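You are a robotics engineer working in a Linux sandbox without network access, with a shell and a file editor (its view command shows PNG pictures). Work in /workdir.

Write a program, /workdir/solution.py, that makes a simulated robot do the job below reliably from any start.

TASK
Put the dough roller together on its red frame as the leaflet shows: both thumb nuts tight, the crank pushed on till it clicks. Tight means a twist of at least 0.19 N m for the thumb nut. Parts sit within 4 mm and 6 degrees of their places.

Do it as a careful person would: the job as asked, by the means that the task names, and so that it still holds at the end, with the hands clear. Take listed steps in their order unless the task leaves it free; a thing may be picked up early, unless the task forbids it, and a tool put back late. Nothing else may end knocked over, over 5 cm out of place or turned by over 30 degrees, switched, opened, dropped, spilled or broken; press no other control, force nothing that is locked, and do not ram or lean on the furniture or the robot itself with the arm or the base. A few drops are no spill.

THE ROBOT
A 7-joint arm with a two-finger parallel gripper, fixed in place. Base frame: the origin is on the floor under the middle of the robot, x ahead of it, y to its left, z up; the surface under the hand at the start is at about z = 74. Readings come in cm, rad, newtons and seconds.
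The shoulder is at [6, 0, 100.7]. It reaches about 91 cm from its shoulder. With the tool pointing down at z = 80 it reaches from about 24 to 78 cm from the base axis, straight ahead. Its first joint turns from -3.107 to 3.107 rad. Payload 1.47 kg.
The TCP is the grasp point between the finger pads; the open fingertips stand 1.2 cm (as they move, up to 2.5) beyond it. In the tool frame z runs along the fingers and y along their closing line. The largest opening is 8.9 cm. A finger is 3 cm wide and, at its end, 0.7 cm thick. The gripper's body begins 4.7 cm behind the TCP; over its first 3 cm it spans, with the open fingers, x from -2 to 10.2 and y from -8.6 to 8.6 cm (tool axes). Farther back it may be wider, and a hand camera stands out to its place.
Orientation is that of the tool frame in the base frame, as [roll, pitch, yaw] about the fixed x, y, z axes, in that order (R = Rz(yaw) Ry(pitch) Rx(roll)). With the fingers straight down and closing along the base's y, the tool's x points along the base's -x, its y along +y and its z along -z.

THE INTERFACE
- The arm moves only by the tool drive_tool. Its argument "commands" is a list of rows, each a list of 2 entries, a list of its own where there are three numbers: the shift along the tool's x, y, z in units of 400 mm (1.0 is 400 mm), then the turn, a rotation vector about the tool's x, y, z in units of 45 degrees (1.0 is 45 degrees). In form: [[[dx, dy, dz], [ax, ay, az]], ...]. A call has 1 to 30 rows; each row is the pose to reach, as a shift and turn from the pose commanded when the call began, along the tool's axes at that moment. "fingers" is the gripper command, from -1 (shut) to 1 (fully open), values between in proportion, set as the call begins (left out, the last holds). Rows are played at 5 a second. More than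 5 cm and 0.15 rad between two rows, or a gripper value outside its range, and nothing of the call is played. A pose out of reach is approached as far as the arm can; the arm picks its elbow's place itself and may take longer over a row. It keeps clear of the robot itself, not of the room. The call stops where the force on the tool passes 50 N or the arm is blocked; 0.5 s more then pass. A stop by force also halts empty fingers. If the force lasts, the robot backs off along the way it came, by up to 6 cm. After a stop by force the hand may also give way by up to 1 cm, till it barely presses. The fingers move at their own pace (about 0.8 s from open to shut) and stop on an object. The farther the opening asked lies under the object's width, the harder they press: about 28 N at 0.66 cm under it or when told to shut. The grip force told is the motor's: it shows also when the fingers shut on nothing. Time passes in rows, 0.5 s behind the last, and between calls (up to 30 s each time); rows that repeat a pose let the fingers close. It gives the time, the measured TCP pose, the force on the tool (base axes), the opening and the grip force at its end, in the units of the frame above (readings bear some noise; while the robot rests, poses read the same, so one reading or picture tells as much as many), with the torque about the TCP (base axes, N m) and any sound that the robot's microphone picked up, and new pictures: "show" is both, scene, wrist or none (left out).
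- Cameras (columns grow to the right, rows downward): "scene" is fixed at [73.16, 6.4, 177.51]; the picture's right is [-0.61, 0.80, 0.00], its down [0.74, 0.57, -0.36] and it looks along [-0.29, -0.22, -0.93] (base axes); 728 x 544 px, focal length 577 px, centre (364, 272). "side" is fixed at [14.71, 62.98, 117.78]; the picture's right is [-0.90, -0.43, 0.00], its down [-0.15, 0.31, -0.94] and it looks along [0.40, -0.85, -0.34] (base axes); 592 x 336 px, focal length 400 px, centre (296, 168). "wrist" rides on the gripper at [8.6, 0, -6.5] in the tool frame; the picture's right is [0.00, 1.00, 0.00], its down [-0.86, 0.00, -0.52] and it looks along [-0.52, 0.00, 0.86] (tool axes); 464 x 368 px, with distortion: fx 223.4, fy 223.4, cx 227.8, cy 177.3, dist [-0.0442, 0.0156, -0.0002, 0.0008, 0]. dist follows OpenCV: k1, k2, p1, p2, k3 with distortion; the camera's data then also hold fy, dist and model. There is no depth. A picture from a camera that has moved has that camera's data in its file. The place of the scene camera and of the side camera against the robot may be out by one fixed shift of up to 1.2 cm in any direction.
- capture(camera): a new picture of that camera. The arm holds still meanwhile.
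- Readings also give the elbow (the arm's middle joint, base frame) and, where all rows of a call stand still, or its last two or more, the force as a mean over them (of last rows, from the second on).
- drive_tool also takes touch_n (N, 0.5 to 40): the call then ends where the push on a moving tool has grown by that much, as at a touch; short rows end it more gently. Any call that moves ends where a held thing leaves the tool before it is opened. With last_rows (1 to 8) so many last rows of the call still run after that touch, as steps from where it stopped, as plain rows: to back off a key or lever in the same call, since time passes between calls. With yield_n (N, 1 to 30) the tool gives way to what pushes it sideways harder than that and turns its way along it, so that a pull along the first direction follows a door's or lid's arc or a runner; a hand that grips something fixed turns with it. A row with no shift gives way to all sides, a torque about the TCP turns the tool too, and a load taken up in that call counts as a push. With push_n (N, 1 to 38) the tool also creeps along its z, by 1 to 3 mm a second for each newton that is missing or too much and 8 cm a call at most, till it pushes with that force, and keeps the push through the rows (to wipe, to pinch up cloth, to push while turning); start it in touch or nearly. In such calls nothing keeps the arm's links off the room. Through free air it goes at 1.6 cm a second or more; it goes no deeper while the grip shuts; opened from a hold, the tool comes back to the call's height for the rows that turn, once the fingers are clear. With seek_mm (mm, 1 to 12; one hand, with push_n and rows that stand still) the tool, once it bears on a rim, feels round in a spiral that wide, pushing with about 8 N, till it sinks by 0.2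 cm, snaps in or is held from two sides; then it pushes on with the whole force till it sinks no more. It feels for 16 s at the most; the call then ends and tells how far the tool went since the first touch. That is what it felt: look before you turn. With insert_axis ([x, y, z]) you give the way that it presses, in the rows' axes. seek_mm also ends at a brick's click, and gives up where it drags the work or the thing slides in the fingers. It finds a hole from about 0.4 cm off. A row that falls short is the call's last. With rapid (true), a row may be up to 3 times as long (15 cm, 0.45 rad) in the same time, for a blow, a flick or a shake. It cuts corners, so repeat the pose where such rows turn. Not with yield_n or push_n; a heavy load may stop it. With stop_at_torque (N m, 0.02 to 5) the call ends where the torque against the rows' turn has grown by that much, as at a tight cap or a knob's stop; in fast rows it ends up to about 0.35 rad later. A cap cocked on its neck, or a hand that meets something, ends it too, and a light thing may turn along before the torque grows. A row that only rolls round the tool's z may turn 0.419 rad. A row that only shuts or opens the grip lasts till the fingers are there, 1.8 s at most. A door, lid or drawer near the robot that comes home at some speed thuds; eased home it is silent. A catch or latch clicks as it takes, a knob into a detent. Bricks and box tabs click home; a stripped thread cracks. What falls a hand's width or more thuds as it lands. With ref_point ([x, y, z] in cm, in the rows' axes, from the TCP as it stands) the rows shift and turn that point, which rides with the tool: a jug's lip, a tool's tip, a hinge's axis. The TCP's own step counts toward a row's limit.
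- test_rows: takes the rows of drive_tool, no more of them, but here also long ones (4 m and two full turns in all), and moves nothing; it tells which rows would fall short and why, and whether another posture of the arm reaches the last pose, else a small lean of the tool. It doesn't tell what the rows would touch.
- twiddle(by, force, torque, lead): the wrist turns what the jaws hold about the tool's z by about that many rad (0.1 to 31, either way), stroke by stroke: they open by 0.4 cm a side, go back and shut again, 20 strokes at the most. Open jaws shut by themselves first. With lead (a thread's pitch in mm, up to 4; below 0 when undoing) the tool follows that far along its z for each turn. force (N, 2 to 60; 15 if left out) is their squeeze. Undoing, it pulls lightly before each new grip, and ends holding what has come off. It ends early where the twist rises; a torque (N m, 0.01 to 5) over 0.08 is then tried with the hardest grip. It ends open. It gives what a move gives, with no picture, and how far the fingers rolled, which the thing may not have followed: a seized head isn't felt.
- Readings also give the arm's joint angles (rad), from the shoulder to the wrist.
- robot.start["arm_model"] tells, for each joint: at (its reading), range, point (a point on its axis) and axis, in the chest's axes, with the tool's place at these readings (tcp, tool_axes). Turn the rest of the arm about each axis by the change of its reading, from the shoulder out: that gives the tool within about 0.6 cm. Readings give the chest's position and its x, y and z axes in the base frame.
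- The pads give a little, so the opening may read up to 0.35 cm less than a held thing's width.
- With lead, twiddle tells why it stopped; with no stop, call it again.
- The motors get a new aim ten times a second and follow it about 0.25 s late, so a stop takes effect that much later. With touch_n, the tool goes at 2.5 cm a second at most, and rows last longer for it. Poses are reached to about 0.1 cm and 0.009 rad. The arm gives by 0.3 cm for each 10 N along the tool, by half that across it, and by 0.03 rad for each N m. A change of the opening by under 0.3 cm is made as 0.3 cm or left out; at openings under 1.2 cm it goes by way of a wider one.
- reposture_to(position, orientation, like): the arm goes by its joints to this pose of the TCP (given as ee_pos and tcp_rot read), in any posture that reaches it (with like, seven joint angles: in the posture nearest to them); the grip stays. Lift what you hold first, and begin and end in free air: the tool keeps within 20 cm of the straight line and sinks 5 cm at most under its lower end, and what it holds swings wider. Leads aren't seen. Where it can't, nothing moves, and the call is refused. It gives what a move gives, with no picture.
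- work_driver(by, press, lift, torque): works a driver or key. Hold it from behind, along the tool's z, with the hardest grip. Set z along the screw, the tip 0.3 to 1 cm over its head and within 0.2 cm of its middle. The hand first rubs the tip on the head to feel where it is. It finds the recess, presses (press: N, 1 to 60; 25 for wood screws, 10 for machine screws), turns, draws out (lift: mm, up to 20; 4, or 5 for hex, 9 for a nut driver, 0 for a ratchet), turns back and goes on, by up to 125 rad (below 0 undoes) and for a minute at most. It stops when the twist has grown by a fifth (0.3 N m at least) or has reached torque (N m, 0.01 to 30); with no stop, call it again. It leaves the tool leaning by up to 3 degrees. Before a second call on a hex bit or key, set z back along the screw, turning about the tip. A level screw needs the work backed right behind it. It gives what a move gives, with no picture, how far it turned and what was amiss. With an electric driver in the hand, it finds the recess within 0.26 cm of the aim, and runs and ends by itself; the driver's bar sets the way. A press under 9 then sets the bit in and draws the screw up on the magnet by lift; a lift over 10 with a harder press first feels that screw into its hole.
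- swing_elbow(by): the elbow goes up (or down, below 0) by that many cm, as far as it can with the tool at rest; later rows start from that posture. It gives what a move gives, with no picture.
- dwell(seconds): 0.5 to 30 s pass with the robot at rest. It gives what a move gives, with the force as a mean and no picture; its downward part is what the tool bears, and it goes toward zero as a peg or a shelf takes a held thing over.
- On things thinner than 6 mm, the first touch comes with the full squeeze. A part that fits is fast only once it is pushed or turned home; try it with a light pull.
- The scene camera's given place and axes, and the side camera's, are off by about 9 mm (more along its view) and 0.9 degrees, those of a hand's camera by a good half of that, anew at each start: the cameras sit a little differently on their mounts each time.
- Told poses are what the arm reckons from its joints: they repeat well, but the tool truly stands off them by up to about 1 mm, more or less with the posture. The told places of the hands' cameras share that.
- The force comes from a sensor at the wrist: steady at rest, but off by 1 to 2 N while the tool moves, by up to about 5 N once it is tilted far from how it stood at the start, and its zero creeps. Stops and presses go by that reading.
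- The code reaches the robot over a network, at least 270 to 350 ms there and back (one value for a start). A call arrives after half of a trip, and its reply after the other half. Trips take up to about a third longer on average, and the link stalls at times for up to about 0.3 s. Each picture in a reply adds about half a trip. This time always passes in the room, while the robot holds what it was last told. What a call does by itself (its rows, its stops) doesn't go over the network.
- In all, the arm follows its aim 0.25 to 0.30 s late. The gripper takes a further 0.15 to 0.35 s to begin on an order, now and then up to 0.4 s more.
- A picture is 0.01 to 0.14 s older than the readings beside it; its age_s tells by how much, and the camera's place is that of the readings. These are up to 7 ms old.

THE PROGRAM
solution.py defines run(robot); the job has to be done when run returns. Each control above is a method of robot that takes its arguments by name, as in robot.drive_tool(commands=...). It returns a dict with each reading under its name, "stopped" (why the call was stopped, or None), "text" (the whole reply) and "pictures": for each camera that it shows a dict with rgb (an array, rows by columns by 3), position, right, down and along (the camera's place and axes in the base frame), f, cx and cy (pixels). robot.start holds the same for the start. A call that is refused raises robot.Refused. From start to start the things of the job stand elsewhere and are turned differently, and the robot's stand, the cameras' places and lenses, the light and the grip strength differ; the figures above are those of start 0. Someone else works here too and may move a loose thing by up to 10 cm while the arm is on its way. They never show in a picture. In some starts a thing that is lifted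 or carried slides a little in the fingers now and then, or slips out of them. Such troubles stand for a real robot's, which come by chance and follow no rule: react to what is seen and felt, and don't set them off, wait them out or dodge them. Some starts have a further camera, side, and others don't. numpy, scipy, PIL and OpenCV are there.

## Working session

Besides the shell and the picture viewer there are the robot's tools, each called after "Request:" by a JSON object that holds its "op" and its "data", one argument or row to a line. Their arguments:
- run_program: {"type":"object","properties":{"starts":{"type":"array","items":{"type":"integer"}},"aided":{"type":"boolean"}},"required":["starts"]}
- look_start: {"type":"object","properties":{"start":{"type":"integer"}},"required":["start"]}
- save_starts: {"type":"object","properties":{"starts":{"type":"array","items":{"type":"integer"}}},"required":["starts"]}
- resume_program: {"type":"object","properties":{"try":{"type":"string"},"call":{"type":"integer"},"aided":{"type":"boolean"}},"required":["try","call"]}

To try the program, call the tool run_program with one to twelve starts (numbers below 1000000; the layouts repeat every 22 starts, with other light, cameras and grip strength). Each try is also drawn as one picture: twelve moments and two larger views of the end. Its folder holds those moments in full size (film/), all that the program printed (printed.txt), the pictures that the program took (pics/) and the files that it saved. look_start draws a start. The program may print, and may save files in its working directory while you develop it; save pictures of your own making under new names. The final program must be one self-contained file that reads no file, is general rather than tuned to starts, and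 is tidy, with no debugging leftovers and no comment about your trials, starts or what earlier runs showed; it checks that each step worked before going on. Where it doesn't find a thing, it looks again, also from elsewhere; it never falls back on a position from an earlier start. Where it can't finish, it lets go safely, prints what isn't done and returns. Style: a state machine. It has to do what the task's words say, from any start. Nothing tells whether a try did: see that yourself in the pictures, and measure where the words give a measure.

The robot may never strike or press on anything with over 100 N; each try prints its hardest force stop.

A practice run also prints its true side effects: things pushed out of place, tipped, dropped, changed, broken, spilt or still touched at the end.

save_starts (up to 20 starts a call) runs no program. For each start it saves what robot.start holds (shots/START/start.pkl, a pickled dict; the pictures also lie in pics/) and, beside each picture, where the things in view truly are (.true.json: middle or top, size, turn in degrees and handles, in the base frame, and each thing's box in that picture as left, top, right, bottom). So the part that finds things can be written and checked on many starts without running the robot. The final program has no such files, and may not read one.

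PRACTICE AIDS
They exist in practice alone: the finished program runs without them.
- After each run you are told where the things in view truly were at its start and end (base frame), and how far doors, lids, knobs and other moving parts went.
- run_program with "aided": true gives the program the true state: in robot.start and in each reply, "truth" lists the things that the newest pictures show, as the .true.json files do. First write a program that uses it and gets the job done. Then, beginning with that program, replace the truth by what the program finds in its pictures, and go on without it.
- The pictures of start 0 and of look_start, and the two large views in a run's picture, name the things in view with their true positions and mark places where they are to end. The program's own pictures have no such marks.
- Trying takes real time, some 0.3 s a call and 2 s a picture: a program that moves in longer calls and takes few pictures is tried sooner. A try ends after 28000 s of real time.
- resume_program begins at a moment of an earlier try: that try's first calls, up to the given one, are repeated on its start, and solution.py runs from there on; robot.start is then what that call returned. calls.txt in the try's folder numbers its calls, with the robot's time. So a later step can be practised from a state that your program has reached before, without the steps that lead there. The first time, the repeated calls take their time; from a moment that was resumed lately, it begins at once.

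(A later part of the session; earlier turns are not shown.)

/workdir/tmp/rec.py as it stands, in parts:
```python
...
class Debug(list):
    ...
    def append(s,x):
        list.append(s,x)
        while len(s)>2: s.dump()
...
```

```bash
cd /workdir && python3 - <<'E'
import cv2,numpy as np
ims=[]
for s,n in ((103,151),(103,157),(98,36),(98,44)):
    im=cv2.imread(f'runs/028_start{s}/pics/{n:03d}_wrist.png'); cv2.putText(im,f'{s}:{n}',(5,20),0,0.6,(0,255,255),2); ims.append(cv2.resize(im,None,fx=1.3,fy=1.3))
cv2.imwrite('tmp/m.jpg',np.vstack([np.hstack(ims[:2]),np.hstack(ims[2:])]))
E
grep -n -B22 -A3 "held up" src/e_world.py; ls runs/028_start97/pics | grep png | tr '\n' ' '; cat runs/028_start97/calls.txt | awk '{printf "%s:%s ", $1,$2}'
```

```text
119-
120-    @staticmethod
121-    def split(A, B):
122-        count = int(max(apart(A, B) / 4.9, norm(turn_of(inverse(A) @ B)) / 0.148)) + 1
123-        return [between(A, B, (k + 1) / count) for k in range(count)]
124-
125-    def untangle(self, bearing, twist):
126-        """Brings the arm into its plain posture, high above the table."""
127-        arm, q = self.arm, self.arm.posture()
128-        if q[2] < TABLE + 29:
129-            arm.follow(arm.line(arm.pulled_in(at_height(arm.aim, TABLE + 30)), 4.0))
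130-        arm.straighten(arm.unpolar(np.array([bearing, 46, TABLE + 32, twist, 0, 0])))
131-
132-    def travel(self, goal, opening=None, show=None):
133-        arm = self.arm
134-        for _ in range(2):
135-            path = self.route(goal, arm.opening if opening is None else max(opening, arm.opening))
136-            if arm.follow(path + [goal] * bool(show), opening, show):
137-                return
138-            if arm.reply["stopped"]:
139-                break
140-            self.untangle(arm.polar(self.frame)[0], arm.polar(goal)[3])
141:        raise Setback("the arm was held up on its way")
142-
143-    def viewpoint(self, target, distance, yaw, lean=(0, 0)):
144-        """The tool pose from which the hand's camera looks at a point."""
000_scene.png 000_side.png 000_wrist.png 002_wrist.png 003_wrist.png 005_wrist.png 006_wrist.png 008_wrist.png 010_wrist.png 011_wrist.png 015_wrist.png 018_wrist.png 030_wrist.png 031_wrist.png 035_wrist.png 039_wrist.png 040_wrist.png 044_wrist.png 047_wrist.png 055_wrist.png 056_wrist.png 060_wrist.png 063_wrist.png 071_wrist.png 072_wrist.png 076_wrist.png 078_wrist.png 085_wrist.png 086_wrist.png 090_wrist.png 092_wrist.png 097_wrist.png 101_wrist.png 104_wrist.png 114_wrist.png 115_wrist.png 119_wrist.png 121_wrist.png 123_wrist.png 130_wrist.png 131_wrist.png 135_wrist.png 137_wrist.png 144_wrist.png 145_wrist.png 148_wrist.png 150_wrist.png 155_wrist.png 158_wrist.png 162_wrist.png 171_wrist.png 172_wrist.png 175_wrist.png 179_wrist.png 183_wrist.png 190_wrist.png 191_scene.png 198_wrist.png 201_wrist.png 202_wrist.png 206_wrist.png 208_wrist.png 212_wrist.png 216_wrist.png 218_wrist.png 223_wrist.png 230_wrist.png 231_scene.png 238_wrist.png 241_wrist.png 242_wrist.png 245_wrist.png 248_wrist.png 254_wrist.png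 255_wrist.png 258_wrist.png 261_wrist.png 270_wrist.png 271_wrist.png 274_wrist.png 276_wrist.png 280_wrist.png 283_wrist.png 285_wrist.png 295_wrist.png 296_wrist.png 299_wrist.png 301_wrist.png 308_wrist.png 1:3.0 2:4.4 3:8.0 4:11.6 5:15.2 6:22.2 7:26.9 8:52.1 9:54.0 10:56.2 11:58.7 12:60.3 13:65.2 14:66.6 15:67.6 16:71.4 17:89.3 18:90.3 19:92.5 20:94.4 21:96.0 22:98.8 23:100.7 24:102.9 25:105.3 26:107.8 27:109.4 28:110.7 29:113.0 30:114.7 31:116.9 32:119.4 33:121.0 34:127.1 35:128.5 36:129.6 37:133.2 38:135.4 39:137.3 40:139.0 41:143.4 42:145.2 43:147.5 44:149.9 45:151.5 46:157.2 47:158.6 48:159.6 49:164.5 50:166.8 51:168.9 52:170.1 53:175.0 54:176.6 55:178.9 56:181.1 57:182.7 58:186.6 59:188.0 60:189.1 61:192.7 62:195.0 63:196.6 64:198.8 65:202.7 66:204.7 67:207.2 68:209.6 69:211.3 70:213.1 71:216.4 72:218.6 73:220.2 74:224.0 75:226.1 76:228.3 77:230.7 78:232.4 79:237.7 80:242.4 81:243.8 82:244.9 83:248.4 84:266.5 85:267.6 86:270.0 87:271.7 88:273.3 89:277.9 90:279.5 91:281.8 92:284.2 93:285.8 94:290.2 95:292.0 96:294.1 97:295.6 98:296.6 99:299.9 100:302.1 101:303.8 102:305.6 103:312.9 104:314.7 105:316.9 106:319.4 107:320.9 108:327.3 109:328.7 110:329.8 111:331.6 112:333.9 113:335.1 114:337.3 115:341.5 116:343.3 117:345.5 118:347.9 119:349.5 120:351.9 121:355.1 122:357.4 123:358.9 124:363.1 125:364.9 126:367.2 127:369.6 128:371.2 129:375.7 130:379.5 131:381.0 132:382.0 133:383.6 134:391.4 135:392.4 136:394.7 137:396.1 138:397.8 139:404.3 140:405.9 141:408.1 142:410.6 143:412.1 144:420.6 145:426.4 146:429.6 147:431.9 148:433.4 149:437.1 150:440.7 151:443.1 152:445.6 153:446.8 154:451.2 155:455.3 156:455.9 157:459.1 158:460.2 159:461.2 160:462.2 161:463.7 162:465.4 163:466.5 164:468.9 165:471.7 166:476.1 167:480.1 168:481.8 169:484.0 170:486.5 171:488.0 172:493.2 173:496.4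 174:498.7 175:500.1 176:502.0 177:503.8 178:506.0 179:508.3 180:509.9 181:516.3 182:519.5 183:521.8 184:523.2 185:527.4 186:531.5 187:534.9 188:537.4 189:539.8 190:541.0 191:545.5 192:549.6 193:550.2 194:554.1 195:555.2 196:556.2 197:557.3 198:558.7 199:560.7 200:561.7 201:564.1 202:567.0 203:571.6 204:575.1 205:576.7 206:578.9 207:581.4 208:583.0 209:589.0 210:590.5 211:591.5 212:593.8 213:596.1 214:597.5 215:599.3 216:604.3 217:605.9 218:608.1 219:610.6 220:612.1 221:616.2 222:617.8 223:618.9 224:620.4 225:685.9 226:752.8 227:754.3 228:755.6 229:759.0 230:760.5 231:762.8 232:765.3 233:766.8 234:768.8 235:772.0 236:774.5 237:775.9 238:777.6 239:779.2 240:781.5 241:783.9 242:785.6 243:792.1 244:793.5 245:794.5 246:795.9 247:860.2 248:938.5 249:939.9 250:941.2 251:945.2 252:946.8 253:949.0 254:951.5 255:953.0 256:957.5 257:959.0 258:960.0 259:961.1 260:965.0 261:967.6 262:969.5 263:970.8 264:972.1 265:974.5 
```

View /workdir/tmp/m.jpg

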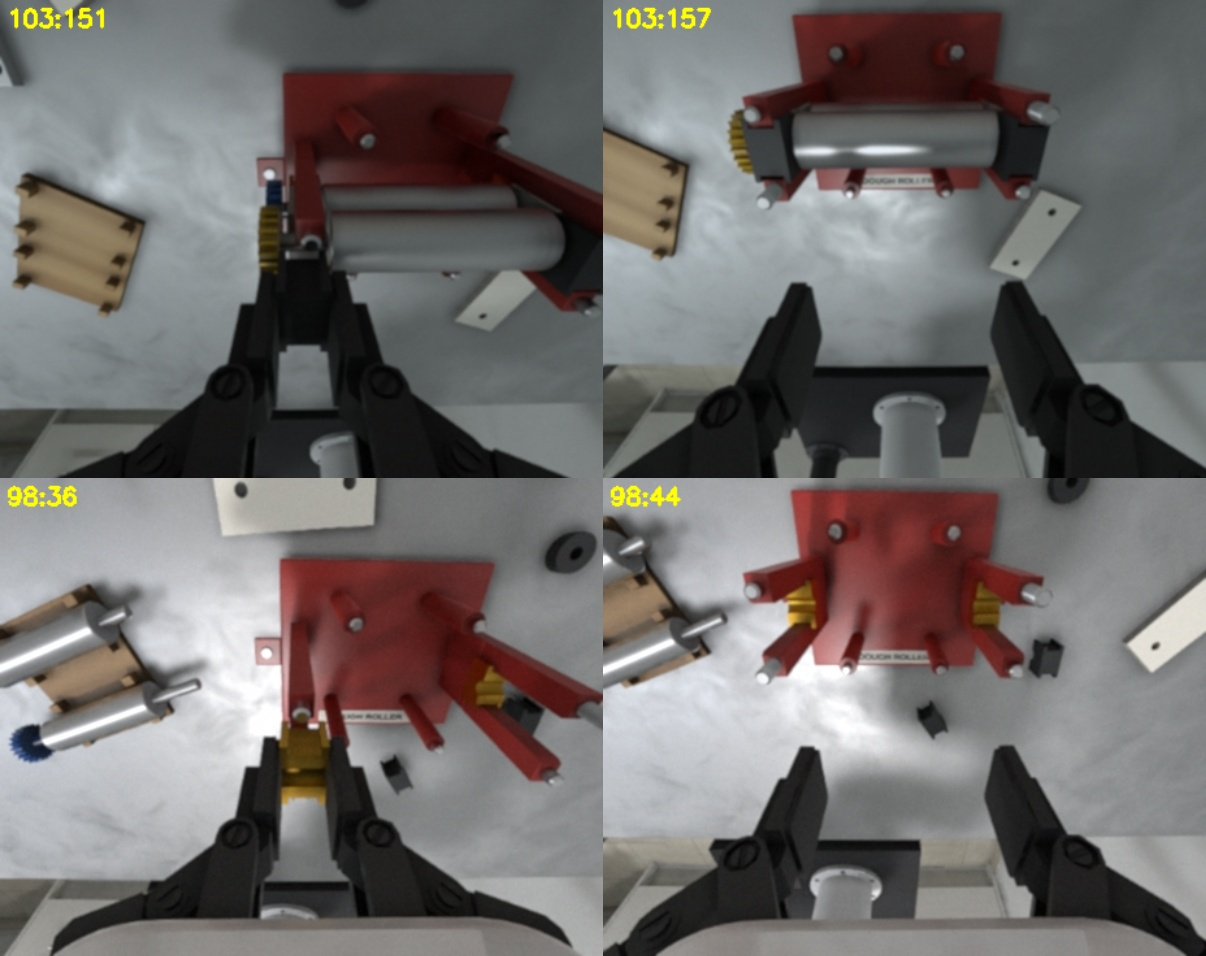

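```bash
cd /workdir && cat tmp/build.sh tmp/d3.py && bash tmp/build.sh tmp/d3.py; tail -22 solution.py
```

```text
#!/bin/bash
# usage: build.sh devrun.py
cd /workdir
(for f in src/*.py; do cat $f; echo; echo; done; cat tmp/rec.py $1) > solution.py
python3 -c "import ast;ast.parse(open('solution.py').read())"
VERBOSE=False
def prepare(job): return job.survey
def run(robot):
    import sys
    robot=Recorder(robot); np.set_printoptions(suppress=True)
    out=sys.stdout; sys.stdout=open('out.txt','w',buffering=1)
    try:
        job=Job(robot); job.run(prepare(job))
    except Exception:
        traceback.print_exc(file=sys.stdout); traceback.print_exc(limit=-1,file=out)
    finally:
        sys.stdout=out
        print('done',sum(s.done for s in job.steps),'setbacks',[l.strip()[9:50] for l in open('out.txt') if l.startswith('setback')])
        robot.save(); dump_debug()
    while DEBUG: DEBUG.dump()
    print('MB',resource.getrusage(0).ru_maxrss//1000)
def restore(job,path):
    global BASE
    d=pickle.load(open(path,'rb')); b=job.bench; BASE=d['call']
    b.frame,b.leaflet,b.rest=d['frame'],d['leaflet'],d['rest']; b.arm.mounts.update(d['mounts']); b.arm.aim=d['aim']; b.arm.shoulder=d['shoulder']
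    for p,v in zip(b.parts,d['parts']): p.pose,p.fitted,p.last_seen,p.tumbled=v
    for t,(done,seat,k) in zip(job.steps,d['steps']): t.done,t.seat=done,seat
VERBOSE=False
def prepare(job): return job.survey
def run(robot):
    import sys
    robot=Recorder(robot); np.set_printoptions(suppress=True)
    out=sys.stdout; sys.stdout=open('out.txt','w',buffering=1)
    try:
        job=Job(robot); job.run(prepare(job))
    except Exception:
        traceback.print_exc(file=sys.stdout); traceback.print_exc(limit=-1,file=out)
    finally:
        sys.stdout=out
        print('done',sum(s.done for s in job.steps),'setbacks',[l.strip()[9:50] for l in open('out.txt') if l.startswith('setback')])
        robot.save(); dump_debug()
```

Request:
{"op": "run_program", "data": {
  "starts": [97,104,105,106,107,108,109,110,111,112,113,114],
  "aided": true
}}

```text
start 97: the program ran to its end; ended at 929 s after 254 calls; force stops 0; side effects: none; picture: runs/029_start97/film.png
truly, at the start (base frame, cm): brass bearing block middle [44.9, -16.5, 74.9], turned 43.0 degrees; brass bearing block middle [45.9, -25.8, 74.9], turned 50.0 degrees; spacer block middle [74.0, -26.6, 75.7], turned -10.0 degrees; spacer block middle [56.1, -32.2, 75.7], turned 70.0 degrees; top block middle [54.7, -24.7, 75.2], turned -14.0 degrees; top block middle [74.9, -35.4, 75.2], turned 167.0 degrees; long-axled roller middle [52.8, 17.2, 76.4], turned 11.0 degrees; short-axled roller middle [59.5, 19.4, 76.4], turned 11.0 degrees; feed board middle [74.3, -3.8, 74.5], turned -52.0 degrees; feed board middle [41.4, -3.5, 74.5], turned 139.0 degrees; top plate middle [73.8, 17.2, 74.5], turned 13.0 degrees; crank middle [66.4, -31.2, 74.9], turned -5.0 degrees; thumb nut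 middle [69.9, -43.5, 74.7], turned 143.0 degrees; thumb nut middle [72.0, -15.8, 74.7], turned -162.0 degrees
truly, at the end (base frame, cm): brass bearing block middle [60.8, -15.1, 80.1], turned 90.0 degrees; brass bearing block middle [60.8, -1.8, 80.1], turned 90.0 degrees; spacer block middle [60.8, -1.8, 82.7], turned -90.0 degrees; spacer block middle [60.8, -15.1, 82.7], turned 90.0 degrees; top block middle [60.8, -15.1, 85.7], turned 90.0 degrees; top block middle [60.8, -1.8, 85.7], turned -90.0 degrees; long-axled roller middle [60.9, -8.7, 80.9], turned -180.0 degrees; short-axled roller middle [60.8, -7.8, 84.4], turned 0.0 degrees; feed board middle [65.1, -8.4, 81.9], turned 90.0 degrees; feed board middle [56.4, -8.4, 81.9], turned -90.0 degrees; top plate middle [60.8, -8.4, 87.4], turned 90.0 degrees; crank middle [60.9, -19.3, 78.7], turned 2.0 degrees; thumb nut middle [58.8, -1.9, 88.7], turned 133.0 degrees; thumb nut middle [62.8, -15.1, 88.7], turned 171.0 degrees
done 14 setbacks []
real 1184 in calls 983
MB 226

start 104: the program ran to its end; ended at 1049 s after 273 calls; force stops 0; side effects: none; picture: runs/029_start104/film.png
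truly, at the start (base frame, cm): brass bearing block middle [34.9, 35.6, 74.9], turned 61.0 degrees; brass bearing block middle [67.0, 3.4, 74.9], turned 91.0 degrees; spacer block middle [67.1, 42.6, 75.7], turned 65.0 degrees; spacer block middle [48.9, 26.6, 75.7], turned -5.0 degrees; top block middle [60.1, 21.0, 75.2], turned 4.0 degrees; top block middle [63.6, 51.2, 75.2], turned 78.0 degrees; long-axled roller middle [25.4, 54.3, 76.4], turned 19.0 degrees; short-axled roller middle [31.7, 57.5, 76.4], turned 19.0 degrees; feed board middle [51.6, 54.5, 74.5], turned -158.0 degrees; feed board middle [76.7, 13.0, 74.5], turned -155.0 degrees; top plate middle [40.3, 63.3, 74.5], turned -49.0 degrees; crank middle [73.0, 37.1, 74.9], turned 32.0 degrees; thumb nut middle [62.8, 26.0, 74.7], turned -78.0 degrees; thumb nut middle [86.7, 26.8, 74.7], turned 58.0 degrees
truly, at the end (base frame, cm): brass bearing block middle [57.2, 35.9, 80.1], turned 135.0 degrees; brass bearing block middle [47.9, 45.2, 80.1], turned 135.0 degrees; spacer block middle [47.8, 45.2, 82.7], turned -45.0 degrees; spacer block middle [57.2, 35.9, 82.7], turned -45.0 degrees; top block middle [57.2, 35.9, 85.7], turned -45.0 degrees; top block middle [47.9, 45.2, 85.7], turned 135.0 degrees; long-axled roller middle [52.8, 40.4, 80.9], turned -135.0 degrees; short-axled roller middle [52.2, 40.9, 84.4], turned 45.0 degrees; feed board middle [49.3, 37.4, 81.9], turned 135.0 degrees; feed board middle [55.6, 43.7, 81.9], turned 135.0 degrees; top plate middle [52.5, 40.5, 87.4], turned -45.0 degrees; crank middle [60.2, 32.9, 78.7], turned -137.0 degrees; thumb nut middle [58.6, 37.2, 88.7], turned -104.0 degrees; thumb nut middle [46.5, 43.8, 88.7], turned -14.0 degrees
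done 14 setbacks []
real 1431 in calls 1195
MB 227

start 105: the program ran to its end; ended at 947 s after 263 calls; force stops 0; side effects: none; picture: runs/029_start105/film.png
truly, at the start (base frame, cm): brass bearing block middle [65.4, -53.1, 74.9], turned 161.0 degrees; brass bearing block middle [42.0, -27.4, 74.9], turned 74.0 degrees; spacer block middle [36.2, -34.3, 75.7], turned 164.0 degrees; spacer block middle [49.0, -37.4, 75.7], turned -170.0 degrees; top block middle [52.8, -50.1, 75.2], turned -40.0 degrees; top block middle [52.4, -44.2, 75.2], turned 98.0 degrees; long-axled roller middle [43.8, 6.2, 76.4], turned -34.0 degrees; short-axled roller middle [50.1, 3.1, 76.4], turned -34.0 degrees; feed board middle [70.2, -12.1, 74.5], turned 5.0 degrees; feed board middle [68.8, -29.1, 74.5], turned 133.0 degrees; top plate middle [64.1, 1.3, 74.5], turned 77.0 degrees; crank middle [61.1, -45.1, 74.9], turned 16.0 degrees; thumb nut middle [41.9, -20.3, 74.7], turned 108.0 degrees; thumb nut middle [43.5, -43.9, 74.7], turned -154.0 degrees
truly, at the end (base frame, cm): brass bearing block middle [55.8, -16.8, 80.1], turned -90.0 degrees; brass bearing block middle [55.9, -30.1, 80.1], turned 90.0 degrees; spacer block middle [55.8, -30.1, 82.7], turned -90.0 degrees; spacer block middle [55.8, -16.8, 82.7], turned -90.0 degrees; top block middle [55.8, -16.8, 85.7], turned 90.0 degrees; top block middle [55.9, -30.1, 85.7], turned 90.0 degrees; long-axled roller middle [55.9, -23.7, 80.9], turned -180.0 degrees; short-axled roller middle [55.8, -22.8, 84.4], turned 0.0 degrees; feed board middle [51.4, -23.4, 81.9], turned 90.0 degrees; feed board middle [60.1, -23.4, 81.9], turned -90.0 degrees; top plate middle [55.7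, -23.4, 87.4], turned 90.0 degrees; crank middle [55.9, -34.3, 78.7], turned 2.0 degrees; thumb nut middle [57.8, -30.1, 88.7], turned 23.0 degrees; thumb nut middle [53.8, -16.9, 88.7], turned -150.0 degrees; roller rest middle [47.1, 4.6, 75.0], turned -124.0 degrees
done 14 setbacks ['the fingers did not get hold of the top b']
real 1274 in calls 1100
MB 224

start 106: the program ran to its end; ended at 1115 s after 288 calls; force stops 0; side effects: none; picture: runs/029_start106/film.png
truly, at the start (base frame, cm): brass bearing block middle [43.8, -35.0, 74.9], turned -39.0 degrees; brass bearing block middle [49.5, -37.3, 74.9], turned -14.0 degrees; spacer block middle [43.3, -46.5, 75.7], turned 46.0 degrees; spacer block middle [38.2, -10.9, 75.7], turned 32.0 degrees; top block middle [51.2, -42.7, 75.2], turned -46.0 degrees; top block middle [68.5, -55.9, 75.2], turned 21.0 degrees; long-axled roller middle [42.5, 10.8, 76.4], turned -11.0 degrees; short-axled roller middle [49.6, 10.4, 76.4], turned -11.0 degrees; feed board middle [71.0, -7.4, 74.5], turned 130.0 degrees; feed board middle [75.3, -43.6, 74.5], turned -78.0 degrees; top plate middle [61.2, 17.0, 74.5], turned 109.0 degrees; crank middle [63.9, -37.3, 74.9], turned 31.0 degrees; thumb nut middle [45.6, -26.3, 74.7], turned -28.0 degrees; thumb nut middle [74.3, -19.3, 74.7], turned -158.0 degrees; roller rest middle [46.2, 10.6, 75.0], turned -101.0 degrees; chilled dough ball middle [51.7, 36.4, 75.6], turned -108.0 degrees
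truly, at the end (base frame, cm): brass bearing block middle [55.9, -20.1, 80.1], turned 90.0 degrees; brass bearing block middle [55.8, -6.8, 80.1], turned -90.0 degrees; spacer block middle [55.8, -6.8, 82.7], turned 90.0 degrees; spacer block middle [55.9, -20.1, 82.7], turned 90.0 degrees; top block middle [55.8, -20.1, 85.7], turned -91.0 degrees; top block middle [55.8, -6.8, 85.7], turned 90.0 degrees; long-axled roller middle [55.9, -13.7, 80.9], turned -180.0 degrees; short-axled roller middle [55.8, -12.9, 84.4], turned 0.0 degrees; feed board middle [51.4, -13.4, 81.9], turned -90.0 degrees; feed board middle [60.2, -13.4, 81.9], turned -89.0 degrees; top plate middle [55.8, -13.4, 87.4], turned -90.0 degrees; crank middle [55.9, -24.3, 78.7], turned 2.0 degrees; thumb nut middle [57.8, -20.1, 88.7], turned -42.0 degrees; thumb nut middle [53.8, -6.9, 88.7], turned -145.0 degrees; roller rest middle [45.8, 10.7, 75.0], turned -101.0 degrees
done 14 setbacks ['the part has left the fingers', 'the part has left the fingers', 'the part has left the fingers']
real 1400 in calls 1156
MB 242

start 107: the program ran to its end; ended at 1099 s after 288 calls; force stops 1, the hardest at 50 N; side effects: none; picture: runs/029_start107/film.png
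truly, at the start (base frame, cm): brass bearing block middle [48.9, -13.3, 74.9], turned 92.0 degrees; brass bearing block middle [70.8, -24.5, 74.9], turned -120.0 degrees; spacer block middle [51.7, -42.6, 75.7], turned 165.0 degrees; spacer block middle [51.2, -30.7, 75.7], turned -96.0 degrees; top block middle [74.9, -29.7, 75.2], turned -161.0 degrees; top block middle [72.3, -14.5, 75.2], turned 57.0 degrees; long-axled roller middle [54.5, 12.7, 76.4], turned -25.0 degrees; short-axled roller middle [61.3, 10.6, 76.4], turned -25.0 degrees; feed board middle [75.7, -6.1, 74.5], turned -15.0 degrees; feed board middle [77.8, -46.8, 74.5], turned 38.0 degrees; top plate middle [72.8, 12.8, 74.5], turned 90.0 degrees; crank middle [66.4, -35.5, 74.9], turned -9.0 degrees; thumb nut middle [45.9, -26.7, 74.7], turned 78.0 degrees; thumb nut middle [56.0, -33.3, 74.7], turned 12.0 degrees
truly, at the end (base frame, cm): brass bearing block middle [60.8, -20.1, 80.1], turned 90.0 degrees; brass bearing block middle [60.8, -6.8, 80.1], turned -90.0 degrees; spacer block middle [60.8, -6.8, 82.7], turned -90.0 degrees; spacer block middle [60.8, -20.0, 82.7], turned -90.0 degrees; top block middle [60.8, -6.9, 85.7], turned -90.0 degrees; top block middle [60.8, -20.1, 85.7], turned 90.0 degrees; long-axled roller middle [60.8, -13.7, 80.9], turned -180.0 degrees; short-axled roller middle [60.8, -12.8, 84.4], turned 0.0 degrees; feed board middle [56.4, -13.4, 81.9], turned 90.0 degrees; feed board middle [65.2, -13.4, 81.9], turned 90.0 degrees; top plate middle [60.9, -13.5, 87.4], turned 90.0 degrees; crank middle [60.9, -24.3, 78.7], turned 1.0 degrees; thumb nut middle [62.8, -20.1, 88.7], turned 66.0 degrees; thumb nut middle [58.8, -6.9, 88.7], turned 0.0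 degrees; roller rest middle [57.5, 11.8, 75.0], turned -114.0 degrees
done 14 setbacks ['the arm was held up on its way', 'the top block does not go in']
real 1431 in calls 1213
MB 234

start 108: the program ran to its end; ended at 979 s after 254 calls; force stops 0; side effects: none; picture: runs/029_start108/film.png
truly, at the start (base frame, cm): brass bearing block middle [58.8, -30.5, 74.9], turned 164.0 degrees; brass bearing block middle [71.3, -0.3, 74.9], turned -89.0 degrees; spacer block middle [73.2, -19.3, 75.7], turned 49.0 degrees; spacer block middle [62.8, -39.2, 75.7], turned -89.0 degrees; top block middle [38.7, -15.6, 75.2], turned 78.0 degrees; top block middle [41.2, -31.7, 75.2], turned 141.0 degrees; long-axled roller middle [44.4, 3.9, 76.4], turned -1.0 degrees; short-axled roller middle [51.4, 4.7, 76.4], turned -1.0 degrees; feed board middle [66.2, -9.4, 74.5], turned -86.0 degrees; feed board middle [74.1, -46.6, 74.5], turned -158.0 degrees; top plate middle [66.2, 16.4, 74.5], turned 103.0 degrees; crank middle [71.3, -29.7, 74.9], turned -5.0 degrees; thumb nut middle [38.2, -48.6, 74.7], turned 100.0 degrees; thumb nut middle [58.8, -43.3, 74.7], turned -84.0 degrees; roller rest middle [48.0, 4.3, 75.0], turned -91.0 degrees
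truly, at the end (base frame, cm): brass bearing block middle [55.8, -20.1, 80.1], turned -90.0 degrees; brass bearing block middle [55.8, -6.8, 80.1], turned -90.0 degrees; spacer block middle [55.8, -6.8, 82.7], turned 90.0 degrees; spacer block middle [55.8, -20.1, 82.7], turned -90.0 degrees; top block middle [55.8, -20.1, 85.7], turned 90.0 degrees; top block middle [55.8, -6.9, 85.7], turned -90.0 degrees; long-axled roller middle [55.8, -13.7, 80.9], turned 180.0 degrees; short-axled roller middle [55.8, -13.0, 84.4], turned 0.0 degrees; feed board middle [51.4, -13.4, 81.9], turned -90.0 degrees; feed board middle [60.2, -13.4, 81.9], turned -89.0 degrees; top plate middle [55.8, -13.5, 87.4], turned 90.0 degrees; crank middle [55.8, -24.3, 78.7], turned 2.0 degrees; thumb nut middle [57.8, -20.1, 88.7], turned 124.0 degrees; thumb nut middle [53.8, -6.9, 88.7], turned -81.0 degrees; roller rest middle [47.8, 4.3, 75.0], turned -91.0 degrees
done 14 setbacks ['the part has left the fingers']
real 1295 in calls 1104
MB 224

start 109: the program ran to its end; ended at 964 s after 259 calls; force stops 0; side effects: none; picture: runs/029_start109/film.png
truly, at the start (base frame, cm): brass bearing block middle [74.7, -7.0, 74.9], turned -149.0 degrees; brass bearing block middle [62.5, -34.2, 74.9], turned 98.0 degrees; spacer block middle [55.9, -31.6, 75.7], turned 153.0 degrees; spacer block middle [60.4, -23.8, 75.7], turned -71.0 degrees; top block middle [82.5, -31.6, 75.2], turned 91.0 degrees; top block middle [50.1, -15.7, 75.2], turned 108.0 degrees; long-axled roller middle [60.3, 15.6, 76.4], turned 5.0 degrees; short-axled roller middle [67.2, 17.2, 76.4], turned 5.0 degrees; feed board middle [72.5, 3.0, 74.5], turned -4.0 degrees;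 feed board middle [82.4, -7.5, 74.5], turned -106.0 degrees; top plate middle [43.3, 8.6, 74.5], turned 92.0 degrees; crank middle [73.5, -26.5, 74.9], turned 11.0 degrees; thumb nut middle [48.2, -4.2, 74.7], turned -151.0 degrees; thumb nut middle [66.7, -23.5, 74.7], turned 23.0 degrees; roller rest middle [63.9, 16.4, 75.0], turned -85.0 degrees
truly, at the end (base frame, cm): brass bearing block middle [65.8, -1.8, 80.1], turned 90.0 degrees; brass bearing block middle [65.8, -15.0, 80.1], turned 90.0 degrees; spacer block middle [65.8, -15.1, 82.7], turned -90.0 degrees; spacer block middle [65.8, -1.8, 82.7], turned -90.0 degrees; top block middle [65.8, -1.8, 85.7], turned 90.0 degrees; top block middle [65.8, -15.1, 85.7], turned 90.0 degrees; long-axled roller middle [65.9, -8.7, 81.0], turned -180.0 degrees; short-axled roller middle [65.7, -8.0, 84.4], turned 0.0 degrees; feed board middle [61.4, -8.4, 81.9], turned 90.0 degrees; feed board middle [70.2, -8.4, 81.9], turned -90.0 degrees; top plate middle [65.8, -8.5, 87.4], turned 90.0 degrees; crank middle [65.9, -19.3, 78.8], turned 1.0 degrees; thumb nut middle [67.8, -15.1, 88.7], turned -165.0 degrees; thumb nut middle [63.8, -1.9, 88.7], turned 40.0 degrees
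done 14 setbacks []
real 1204 in calls 1002
MB 229

start 110: the program ran to its end; ended at 913 s after 244 calls; force stops 0; side effects: none; picture: runs/029_start110/film.png
truly, at the start (base frame, cm): brass bearing block middle [58.4, -53.7, 74.9], turned 139.0 degrees; brass bearing block middle [50.3, -48.3, 74.9], turned -135.0 degrees; spacer block middle [39.3, -2.8, 75.7], turned 151.0 degrees; spacer block middle [48.3, -26.1, 75.7], turned -47.0 degrees; top block middle [55.1, -35.2, 75.2], turned 163.0 degrees; top block middle [42.8, -18.9, 75.2], turned -168.0 degrees; long-axled roller middle [43.6, 12.3, 76.4], turned 6.0 degrees; short-axled roller middle [50.4, 14.1, 76.4], turned 6.0 degrees; feed board middle [71.0, -1.8, 74.5], turned 173.0 degrees; feed board middle [71.3, -22.4, 74.5], turned -162.0 degrees; top plate middle [62.4, 16.0, 74.5], turned 69.0 degrees; crank middle [72.4, -31.0, 74.9], turned 9.0 degrees; thumb nut middle [65.3, -40.2, 74.7], turned 36.0 degrees; thumb nut middle [48.1, -34.3, 74.7], turned -180.0 degrees; roller rest middle [47.1, 13.2, 75.0], turned -84.0 degrees
truly, at the end (base frame, cm): brass bearing block middle [55.8, -6.8, 80.1], turned 90.0 degrees; brass bearing block middle [55.8, -20.1, 80.1], turned -90.0 degrees; spacer block middle [55.8, -20.1, 82.7], turned 90.0 degrees; spacer block middle [55.8, -6.9, 82.7], turned 90.0 degrees; top block middle [55.8, -6.9, 85.7], turned -90.0 degrees; top block middle [55.8, -20.1, 85.7], turned -91.0 degrees; long-axled roller middle [55.8, -13.8, 80.9], turned 180.0 degrees; short-axled roller middle [55.8, -12.8, 84.4], turned 0.0 degrees; feed board middle [51.4, -13.4, 81.9], turned 90.0 degrees; feed board middle [60.1, -13.4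, 81.9], turned 90.0 degrees; top plate middle [55.8, -13.4, 87.4], turned 90.0 degrees; crank middle [55.8, -24.3, 78.7], turned 2.0 degrees; thumb nut middle [53.8, -6.9, 88.7], turned 27.0 degrees; thumb nut middle [57.8, -20.1, 88.7], turned -172.0 degrees; roller rest middle [47.0, 13.2, 75.0], turned -84.0 degrees
done 14 setbacks []
real 1200 in calls 1031
MB 216

start 111: the program ran to its end; ended at 1020 s after 274 calls; force stops 0; side effects: none; picture: runs/029_start111/film.png
truly, at the start (base frame, cm): brass bearing block middle [56.9, -2.7, 74.9], turned 49.0 degrees; brass bearing block middle [40.4, -20.3, 74.9], turned -15.0 degrees; spacer block middle [74.3, -34.3, 75.7], turned 46.0 degrees; spacer block middle [51.3, -40.4, 75.7], turned 141.0 degrees; top block middle [56.2, -52.2, 75.2], turned 54.0 degrees; top block middle [43.0, -39.7, 75.2], turned 170.0 degrees; long-axled roller middle [42.0, 2.6, 76.4], turned -15.0 degrees; short-axled roller middle [49.1, 1.8, 76.4], turned -15.0 degrees; feed board middle [68.3, -7.4, 74.5], turned -47.0 degrees; feed board middle [66.8, -52.5, 74.5], turned 124.0 degrees; top plate middle [64.1, 12.2, 74.5], turned 109.0 degrees; crank middle [59.9, -41.5, 74.9], turned -5.0 degrees; thumb nut middle [70.1, -22.3, 74.7], turned -27.0 degrees; thumb nut middle [75.2, -43.5, 74.7], turned -170.0 degrees
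truly, at the end (base frame, cm): brass bearing block middle [55.8, -11.8, 80.1], turned 90.0 degrees; brass bearing block middle [55.8, -25.1, 80.1], turned 90.0 degrees; spacer block middle [55.8, -11.8, 82.7], turned 90.0 degrees; spacer block middle [55.8, -25.1, 82.7], turned -90.0 degrees; top block middle [55.8, -11.9, 85.7], turned 89.0 degrees; top block middle [55.8, -25.1, 85.7], turned -90.0 degrees; long-axled roller middle [55.9, -18.7, 80.9], turned 180.0 degrees; short-axled roller middle [55.8, -17.9, 84.4], turned 0.0 degrees; feed board middle [51.4, -18.4, 81.9], turned -90.0 degrees; feed board middle [60.2, -18.4, 81.9], turned 90.0 degrees; top plate middle [55.8, -18.4, 87.4], turned -90.0 degrees; crank middle [55.9, -29.3, 78.7], turned 3.0 degrees; thumb nut middle [57.8, -25.1, 88.7], turned -5.0 degrees; thumb nut middle [53.8, -11.9, 88.7], turned 171.0 degrees; roller rest middle [45.4, 2.2, 75.0], turned -105.0 degrees
done 14 setbacks ['the part has left the fingers', 'the part has left the fingers']
real 1344 in calls 1141
MB 231

start 112: the program ran to its end; ended at 950 s after 252 calls; force stops 0; side effects: none; picture: runs/029_start112/film.png
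truly, at the start (base frame, cm): brass bearing block middle [56.4, -37.7, 74.9], turned -150.0 degrees; brass bearing block middle [67.9, -26.7, 74.9], turned 133.0 degrees; spacer block middle [55.9, -31.2, 75.7], turned -26.0 degrees; spacer block middle [36.4, -30.3, 75.7], turned -12.0 degrees; top block middle [66.5, -12.9, 75.2], turned 89.0 degrees; top block middle [69.3, -19.1, 75.2], turned 160.0 degrees; long-axled roller middle [45.3, 29.7, 76.4], turned -10.0 degrees; short-axled roller middle [52.4, 29.5, 76.4], turned -10.0 degrees; feed board middle [68.7, 16.6, 74.5], turned -89.0 degrees; feed board middle [40.4, -13.1, 74.5], turned -160.0 degrees; top plate middle [68.8, 31.7, 74.5], turned -138.0 degrees; crank middle [56.3, -20.4, 74.9], turned 16.0 degrees; thumb nut middle [79.7, -32.3, 74.7], turned 90.0 degrees; thumb nut middle [59.6, -11.4, 74.7], turned -135.0 degrees
truly, at the end (base frame, cm): brass bearing block middle [55.8, -5.1, 80.1], turned -90.0 degrees; brass bearing block middle [55.8, 8.1, 80.1], turned 90.0 degrees; spacer block middle [55.8, 8.2, 82.7], turned 90.0 degrees; spacer block middle [55.8, -5.1, 82.7], turned 90.0 degrees; top block middle [55.8, -5.1, 85.7], turned 91.0 degrees; top block middle [55.8, 8.1, 85.7], turned 91.0 degrees; long-axled roller middle [55.8, 1.2, 80.9], turned 180.0 degrees; short-axled roller middle [55.8, 2.0, 84.4], turned 0.0 degrees; feed board middle [60.1, 1.6, 81.9], turned 90.0 degrees; feed board middle [51.4, 1.6, 81.9], turned 90.0 degrees; top plate middle [55.9, 1.5, 87.4], turned -90.0 degrees; crank middle [55.8, -9.3, 78.7], turned 1.0 degrees; thumb nut middle [53.8, 8.1, 88.7], turned 64.0 degrees; thumb nut middle [57.8, -5.1, 88.7], turned -131.0 degrees
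done 14 setbacks ['the fingers did not get hold of the brass']
real 1225 in calls 1042
MB 221

start 113: the program ran to its end; ended at 1031 s after 274 calls; force stops 0; side effects: none; picture: runs/029_start113/film.png
truly, at the start (base frame, cm): brass bearing block middle [38.5, -28.9, 74.9], turned 165.0 degrees; brass bearing block middle [52.7, -37.8, 74.9], turned 122.0 degrees; spacer block middle [29.4, -43.1, 75.7], turned -88.0 degrees; spacer block middle [47.1, -35.9, 75.7], turned 156.0 degrees; top block middle [42.0, -56.0, 75.2], turned 39.0 degrees; top block middle [27.1, -38.0, 75.2], turned 47.0 degrees; long-axled roller middle [43.6, -1.2, 76.4], turned -22.0 degrees; short-axled roller middle [50.5, -3.0, 76.4], turned -22.0 degrees; feed board middle [70.1, -18.4, 74.5], turned -162.0 degrees; feed board middle [70.7, -32.1, 74.5], turned -73.0 degrees; top plate middle [77.3, 2.2, 74.5], turned 13.0 degrees; crank middle [61.4, -37.9, 74.9], turned 15.0 degrees; thumb nut middle [52.9, -44.5, 74.7], turned 105.0 degrees; thumb nut middle [68.9, -57.3, 74.7], turned -38.0 degrees; roller rest middle [47.2, -2.1, 75.0], turned -112.0 degrees
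truly, at the end (base frame, cm): brass bearing block middle [55.8, -30.1, 80.1], turned -89.0 degrees; brass bearing block middle [55.8, -16.8, 80.1], turned 90.0 degrees; spacer block middle [55.8, -30.1, 82.7], turned -90.0 degrees; spacer block middle [55.8, -16.8, 82.7], turned -90.0 degrees; top block middle [55.8, -16.8, 85.7], turned 90.0 degrees; top block middle [55.8, -30.1, 85.7], turned 90.0 degrees; long-axled roller middle [55.8, -23.7, 80.9], turned -180.0 degrees; short-axled roller middle [55.8, -22.9, 84.4], turned 0.0 degrees; feed board middle [51.4, -23.4, 81.9], turned 90.0 degrees; feed board middle [60.2, -23.4, 81.9], turned -90.0 degrees; top plate middle [55.8, -23.6, 87.4], turned 90.0 degrees; crank middle [55.8, -34.3, 78.7], turned 178.0 degrees; thumb nut middle [57.8, -30.1, 88.7], turned 105.0 degrees; thumb nut middle [53.8, -16.9, 88.7], turned -40.0 degrees; roller rest middle [47.2, -2.1, 75.0], turned -112.0 degrees
done 14 setbacks ['the part has left the fingers', 'the part has left the fingers', 'the part has left the fingers']
real 1332 in calls 1122
MB 235

start 114: the program ran to its end; ended at 936 s after 242 calls; force stops 0; side effects: none; picture: runs/029_start114/film.png
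truly, at the start (base frame, cm): brass bearing block middle [66.5, -32.1, 74.9], turned 76.0 degrees; brass bearing block middle [61.4, -20.8, 74.9], turned -156.0 degrees; spacer block middle [58.9, -28.1, 75.7], turned 77.0 degrees; spacer block middle [39.7, -16.7, 75.7], turned -109.0 degrees; top block middle [77.7, -41.6, 75.2], turned -20.0 degrees; top block middle [49.6, -28.3, 75.2], turned 125.0 degrees; long-axled roller middle [46.0, 20.9, 76.4], turned -32.0 degrees; short-axled roller middle [52.5, 18.1, 76.4], turned -32.0 degrees; feed board middle [65.2, 13.1, 74.5], turned 67.0 degrees; feed board middle [78.2, -14.3, 74.5], turned -84.0 degrees; top plate middle [70.8, -10.4, 74.5], turned 89.0 degrees; crank middle [69.2, -26.0, 74.9], turned 10.0 degrees; thumb nut middle [53.0, -41.7, 74.7], turned -31.0 degrees; thumb nut middle [48.5, -13.7, 74.7], turned -128.0 degrees
truly, at the end (base frame, cm): brass bearing block middle [60.8, 3.2, 80.1], turned 90.0 degrees; brass bearing block middle [60.8, -10.1, 80.1], turned -90.0 degrees; spacer block middle [60.8, 3.2, 82.7], turned 90.0 degrees; spacer block middle [60.8, -10.0, 82.7], turned -90.0 degrees; top block middle [60.8, 3.1, 85.7], turned -90.0 degrees; top block middle [60.8, -10.1, 85.7], turned 89.0 degrees; long-axled roller middle [60.8, -3.7, 80.9], turned -180.0 degrees; short-axled roller middle [60.7, -2.8, 84.4], turned 0.0 degrees; feed board middle [56.4, -3.4, 81.9], turned 90.0 degrees; feed board middle [65.2, -3.4, 81.9], turned 91.0 degrees; top plate middle [60.8, -3.4, 87.4], turned -90.0 degrees; crank middle [60.9, -14.3, 78.7], turned 15.0 degrees; thumb nut middle [58.8, 3.1, 88.7], turned -31.0 degrees; thumb nut middle [62.8, -10.1, 88.7], turned -151.0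 degrees; roller rest middle [49.3, 19.5, 75.0], turned -121.0 degrees
done 14 setbacks []
real 1204 in calls 1015
MB 220
```

```bash
cd /workdir && cp tmp/clean_c.py solution.py; grep -n -B22 -A32 "held up" runs/029_start107/out.txt | cut -c1-220; ls runs/029_start107 | head -30; cat tmp/rec.py | head -50
```

```text
25-spacer block # 54 t 181.1 fit [-43.  63.  85. 113.   0.   0.] 3.4
26-  took [-0.04 -0.07] sure 0.89 w 1.92
27-  hold [ 0.11 -0.16 -0.14] [-0.1  0.   0.2] sure 0.71 w 1.92
28-  frame [0.   0.07] 0.02
29-  lowered [ 0.04 -0.03  0.14] want 0.02 F [-0.1 -0.1  2.6]
30-  seated [-0.01 -0.09  0.28] [-1.4  0.5  1.1] sure 1.04
31-short-axled roller # 67 t 215.4 fit [ 11.  56.  84. 234.   0.   0.] 4.7
32-  see short-axl moved 0.33 sure 1.22
33-  took [-0.04  0.16] sure 1.27 w 3.16
34-  hold [ 0.04  0.01 -0.06] [ 0.   0.2 -0.1] sure 1.22 w 3.16
35-  frame [-0.05  0.02] -0.04
36-  lowered [ 0.04 -0.    0.07] want -0.20 F [ 0.2 -0.2 -1.8]
37-  seated [-0.    0.03  0.  ] [-0.3  0.   0.1] sure 1.43
38-top block # 78 t 244.3 fit [-12.  68.  84. 159.   0.   0.] 3.4
39-  took [-0.03  0.1 ] sure 0.80 w 1.89
40-  hold [ 0.04 -0.03  0.  ] [-0.   0.2  0.1] sure 1.24 w 1.89
41-  frame [-0.07  0.05] 0.08
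42-  lowered [-0.01 -0.04  2.09] want 0.77 F [-0.1 -0.3 -0.2]
43-  felt [-0.15 -6.52 10.84] F [-0.72 -1.54  7.  ] None 
44-  lowered [-0.2   0.04  0.34] want 0.77 F [ 2.1 -2.3  2.2]
45-  seated [ 0.04 -0.02 -0.03] [ 0.7  0.1 -0.1] sure 1.25
46-top block # 92 t 294.1 move [-23.  75.  83. 133.   8.  -9.] 3.4
47:setback: the arm was held up on its way
48-top block # 94 t 299.5 move [-23.  75.  83. 223.   9.   8.] 4.7
49-  took [-0.04  0.14] sure 0.63 w 3.2
50-  hold [-0.05  0.02 -0.01] [ 0.1  0.3 -0.1] sure 0.86 w 3.2
51-  put -0.00
52-top block # 103 t 321.7 fit [-23.  68.  84.  90.   0.   0.] 3.4
53-  took [-0.07  0.05] sure 1.11 w 1.89
54-  hold [-0.01 -0.15  0.05] [-0.   0.3  0.1] sure 1.24 w 1.89
55-  frame [0.02 0.05] 0.00
56-  lowered [ 0.04 -0.06  2.08] want 0.70 F [-0.9 -0.5  0.2]
57-  felt [-0.05  6.65 11.86] F [-2.52 -0.41  4.94] None stopped in row 3: it sank and bears again, or is held from two sides; 
58-  lowered [-0.08  0.    1.36] want 0.70 F [-0.3 -0.4  0.8]
59-  felt [-0.09  6.66 11.87] F [-2.47 -0.32  7.34] None stopped in row 3: it sank and bears again, or is held from two sides; 
60-  lowered [-0.23  0.01  1.36] want 0.70 F [ 0.1 -0.3  0.8]
61-  felt [ 0.01  6.68 10.88] F [ 0.65 -1.14  6.96] None stopped in row 3: it sank and bears again, or is held from two sides; 
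62-setback: the top block does not go in
63-  hold [-0.03  0.01  0.  ] [-0.1 -0.3  0. ] sure 1.25 w 1.89
64-  frame [0.02 0.04] 0.02
65-  lowered [-0.08 -0.05  2.  ] want 0.69 F [-0.1 -0.4  0. ]
66-  felt [-0.02  6.65 10.85] F [ 0.18 -0.28  6.78] None stopped in row 3: it sank and bears again, or is held from two sides; 
67-  lowered [-0.25  0.08  0.65] want 0.69 F [-0.1 -0.2  0. ]
68-  seated [ 0.09 -0.17  0.05] [-1.  -0.3  0.4] sure 0.82
69-feed board # 128 t 397.6 move [ -5.  70.  82. 170.   0.   0.] 6.5
70-  took [-0.07  0.12] sure 0.96 w 5.0
71-  hold [-0.    0.04  0.01] [0.1 0.1 0. ] sure 0.77 w 5.0
72-  put 0.01
73-feed board # 137 t 423.7 move [-44.  57.  83. 180. -24.  -0.] 6.5
74-  took [-0.14  0.07] sure 0.91 w 5.0
75-  hold [ 0.09 -0.07 -0.03] [-0.1  0.3 -0.2] sure 0.94 w 5.0
76-  put -0.12
77-feed board # 146 t 448.8 fit [-45.  51.  92. 180.  15.   0.] 2.5
78-  hold [-0.   -0.16 -0.  ] [ 0.1 -0.  -0.1] sure 0.33 w 1.0
79-  frame [-0.04  0.03] -0.01
calls.txt
dbg000.jpg
dbg001.jpg
dbg002.jpg
dbg003.jpg
dbg004.jpg
dbg005.jpg
dbg006.jpg
dbg007.jpg
dbg008.jpg
dbg009.jpg
dbg010.jpg
dbg011.jpg
dbg012.jpg
dbg013.jpg
dbg014.jpg
dbg015.jpg
dbg016.jpg
dbg017.jpg
dbg018.jpg
dbg019.jpg
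dbg020.jpg
dbg021.jpg
dbg022.jpg
dbg023.jpg
dbg024.jpg
dbg025.jpg
dbg026.jpg
dbg027.jpg
dbg028.jpg


# ---- development only
import pickle, time, traceback
class Watchdog(Exception): pass
LIMIT=[620,2900]
class Recorder:
    def __init__(s, robot):
        s._r=robot; s.start=robot.start; s.Refused=robot.Refused; s.log=[]; s.t0=time.time(); s.alarm()
    def __getattr__(s, name):
        def call(**kw):
            if len(s.log)>=LIMIT[0] or time.time()-s.t0>LIMIT[1]: raise Watchdog('limit')
            t=time.time(); r=getattr(s._r,name)(**kw); s.log.append((name,kw,r,time.time()-t))
            if VERBOSE:
                o={k:v for k,v in kw.items() if k!='commands'}
                extra={k:v for k,v in r.items() if k not in ('stopped','text','t','ee_pos','tcp_rot','contact_force','torque','opening','grasp_force','joint angles','elbow',"joints allow a turn about the tool's z of",'chest position','chest axes','pictures','truth','taken','mean force') and not k.startswith('stopped in')}
                print(f"  #{len(s.log)+BASE}",name[:5],len(kw.get('commands',[])),o,'->',r.get('t'),r.get('ee_pos'),'F',r.get('contact_force'),'w',r.get('opening'),(r.get('stopped') or '')[:70],extra or '')
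            return r
        return call
    def alarm(s):
        import signal
        def ring(*a): raise Watchdog('alarm')
        try: signal.signal(signal.SIGALRM,ring); signal.alarm(LIMIT[1]+60)
        except Exception as e: print('no alarm',e)
    def calls(s): return BASE+sum(l[0]!='capture' for l in s.log)
    def keep(s,job):
        b=job.bench
        pickle.dump(dict(call=s.calls(),frame=b.frame,leaflet=b.leaflet,rest=b.rest,mounts=b.arm.mounts,aim=b.arm.aim,shoulder=b.arm.shoulder,
            parts=[(p.pose,p.fitted,p.last_seen,p.tumbled) for p in b.parts],steps=[(t.done,t.seat,None) for t in job.steps]),open(f'state{sum(t.done for t in job.steps):02d}_{s.calls()}.pkl','wb'))
    def save(s):
        pickle.dump((s.start,s.log),open('log.pkl','wb')); print('real',round(time.time()-s.t0),'in calls',round(sum(l[3] for l in s.log)))
VERBOSE=True; BASE=0
class Debug(list):
    n=0
    def append(s,x):
        list.append(s,x)
        while len(s)>2: s.dump()
    def extend(s,xs):
        for x in xs: s.append(x)
    def dump(s):
        p,bodies=s.pop(0); sc=2; im=cv2.resize((255*(np.clip(p.rgb[...,::-1],0,255)/255)**.75).astype('u1'),None,fx=sc,fy=sc,interpolation=cv2.INTER_CUBIC)
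        for k,(sh,T) in enumerate(bodies):
            _,px,_,_=p.edge_samples(sh,T,[b for b in bodies if b[1] is not T])
            for u,v in (px+.5)*sc-.5: cv2.circle(im,(int(round(u)),int(round(v))),0 if k else 1,(255,255,0) if k else (0,255,0),-1)
        cv2.imwrite(f'dbg{s.n:03d}.jpg',im); s.n+=1
DEBUG=Debug()
def dump_debug():
    import resource
    while DEBUG: DEBUG.dump()
    print('MB',resource.getrusage(0).ru_maxrss//1000)
```

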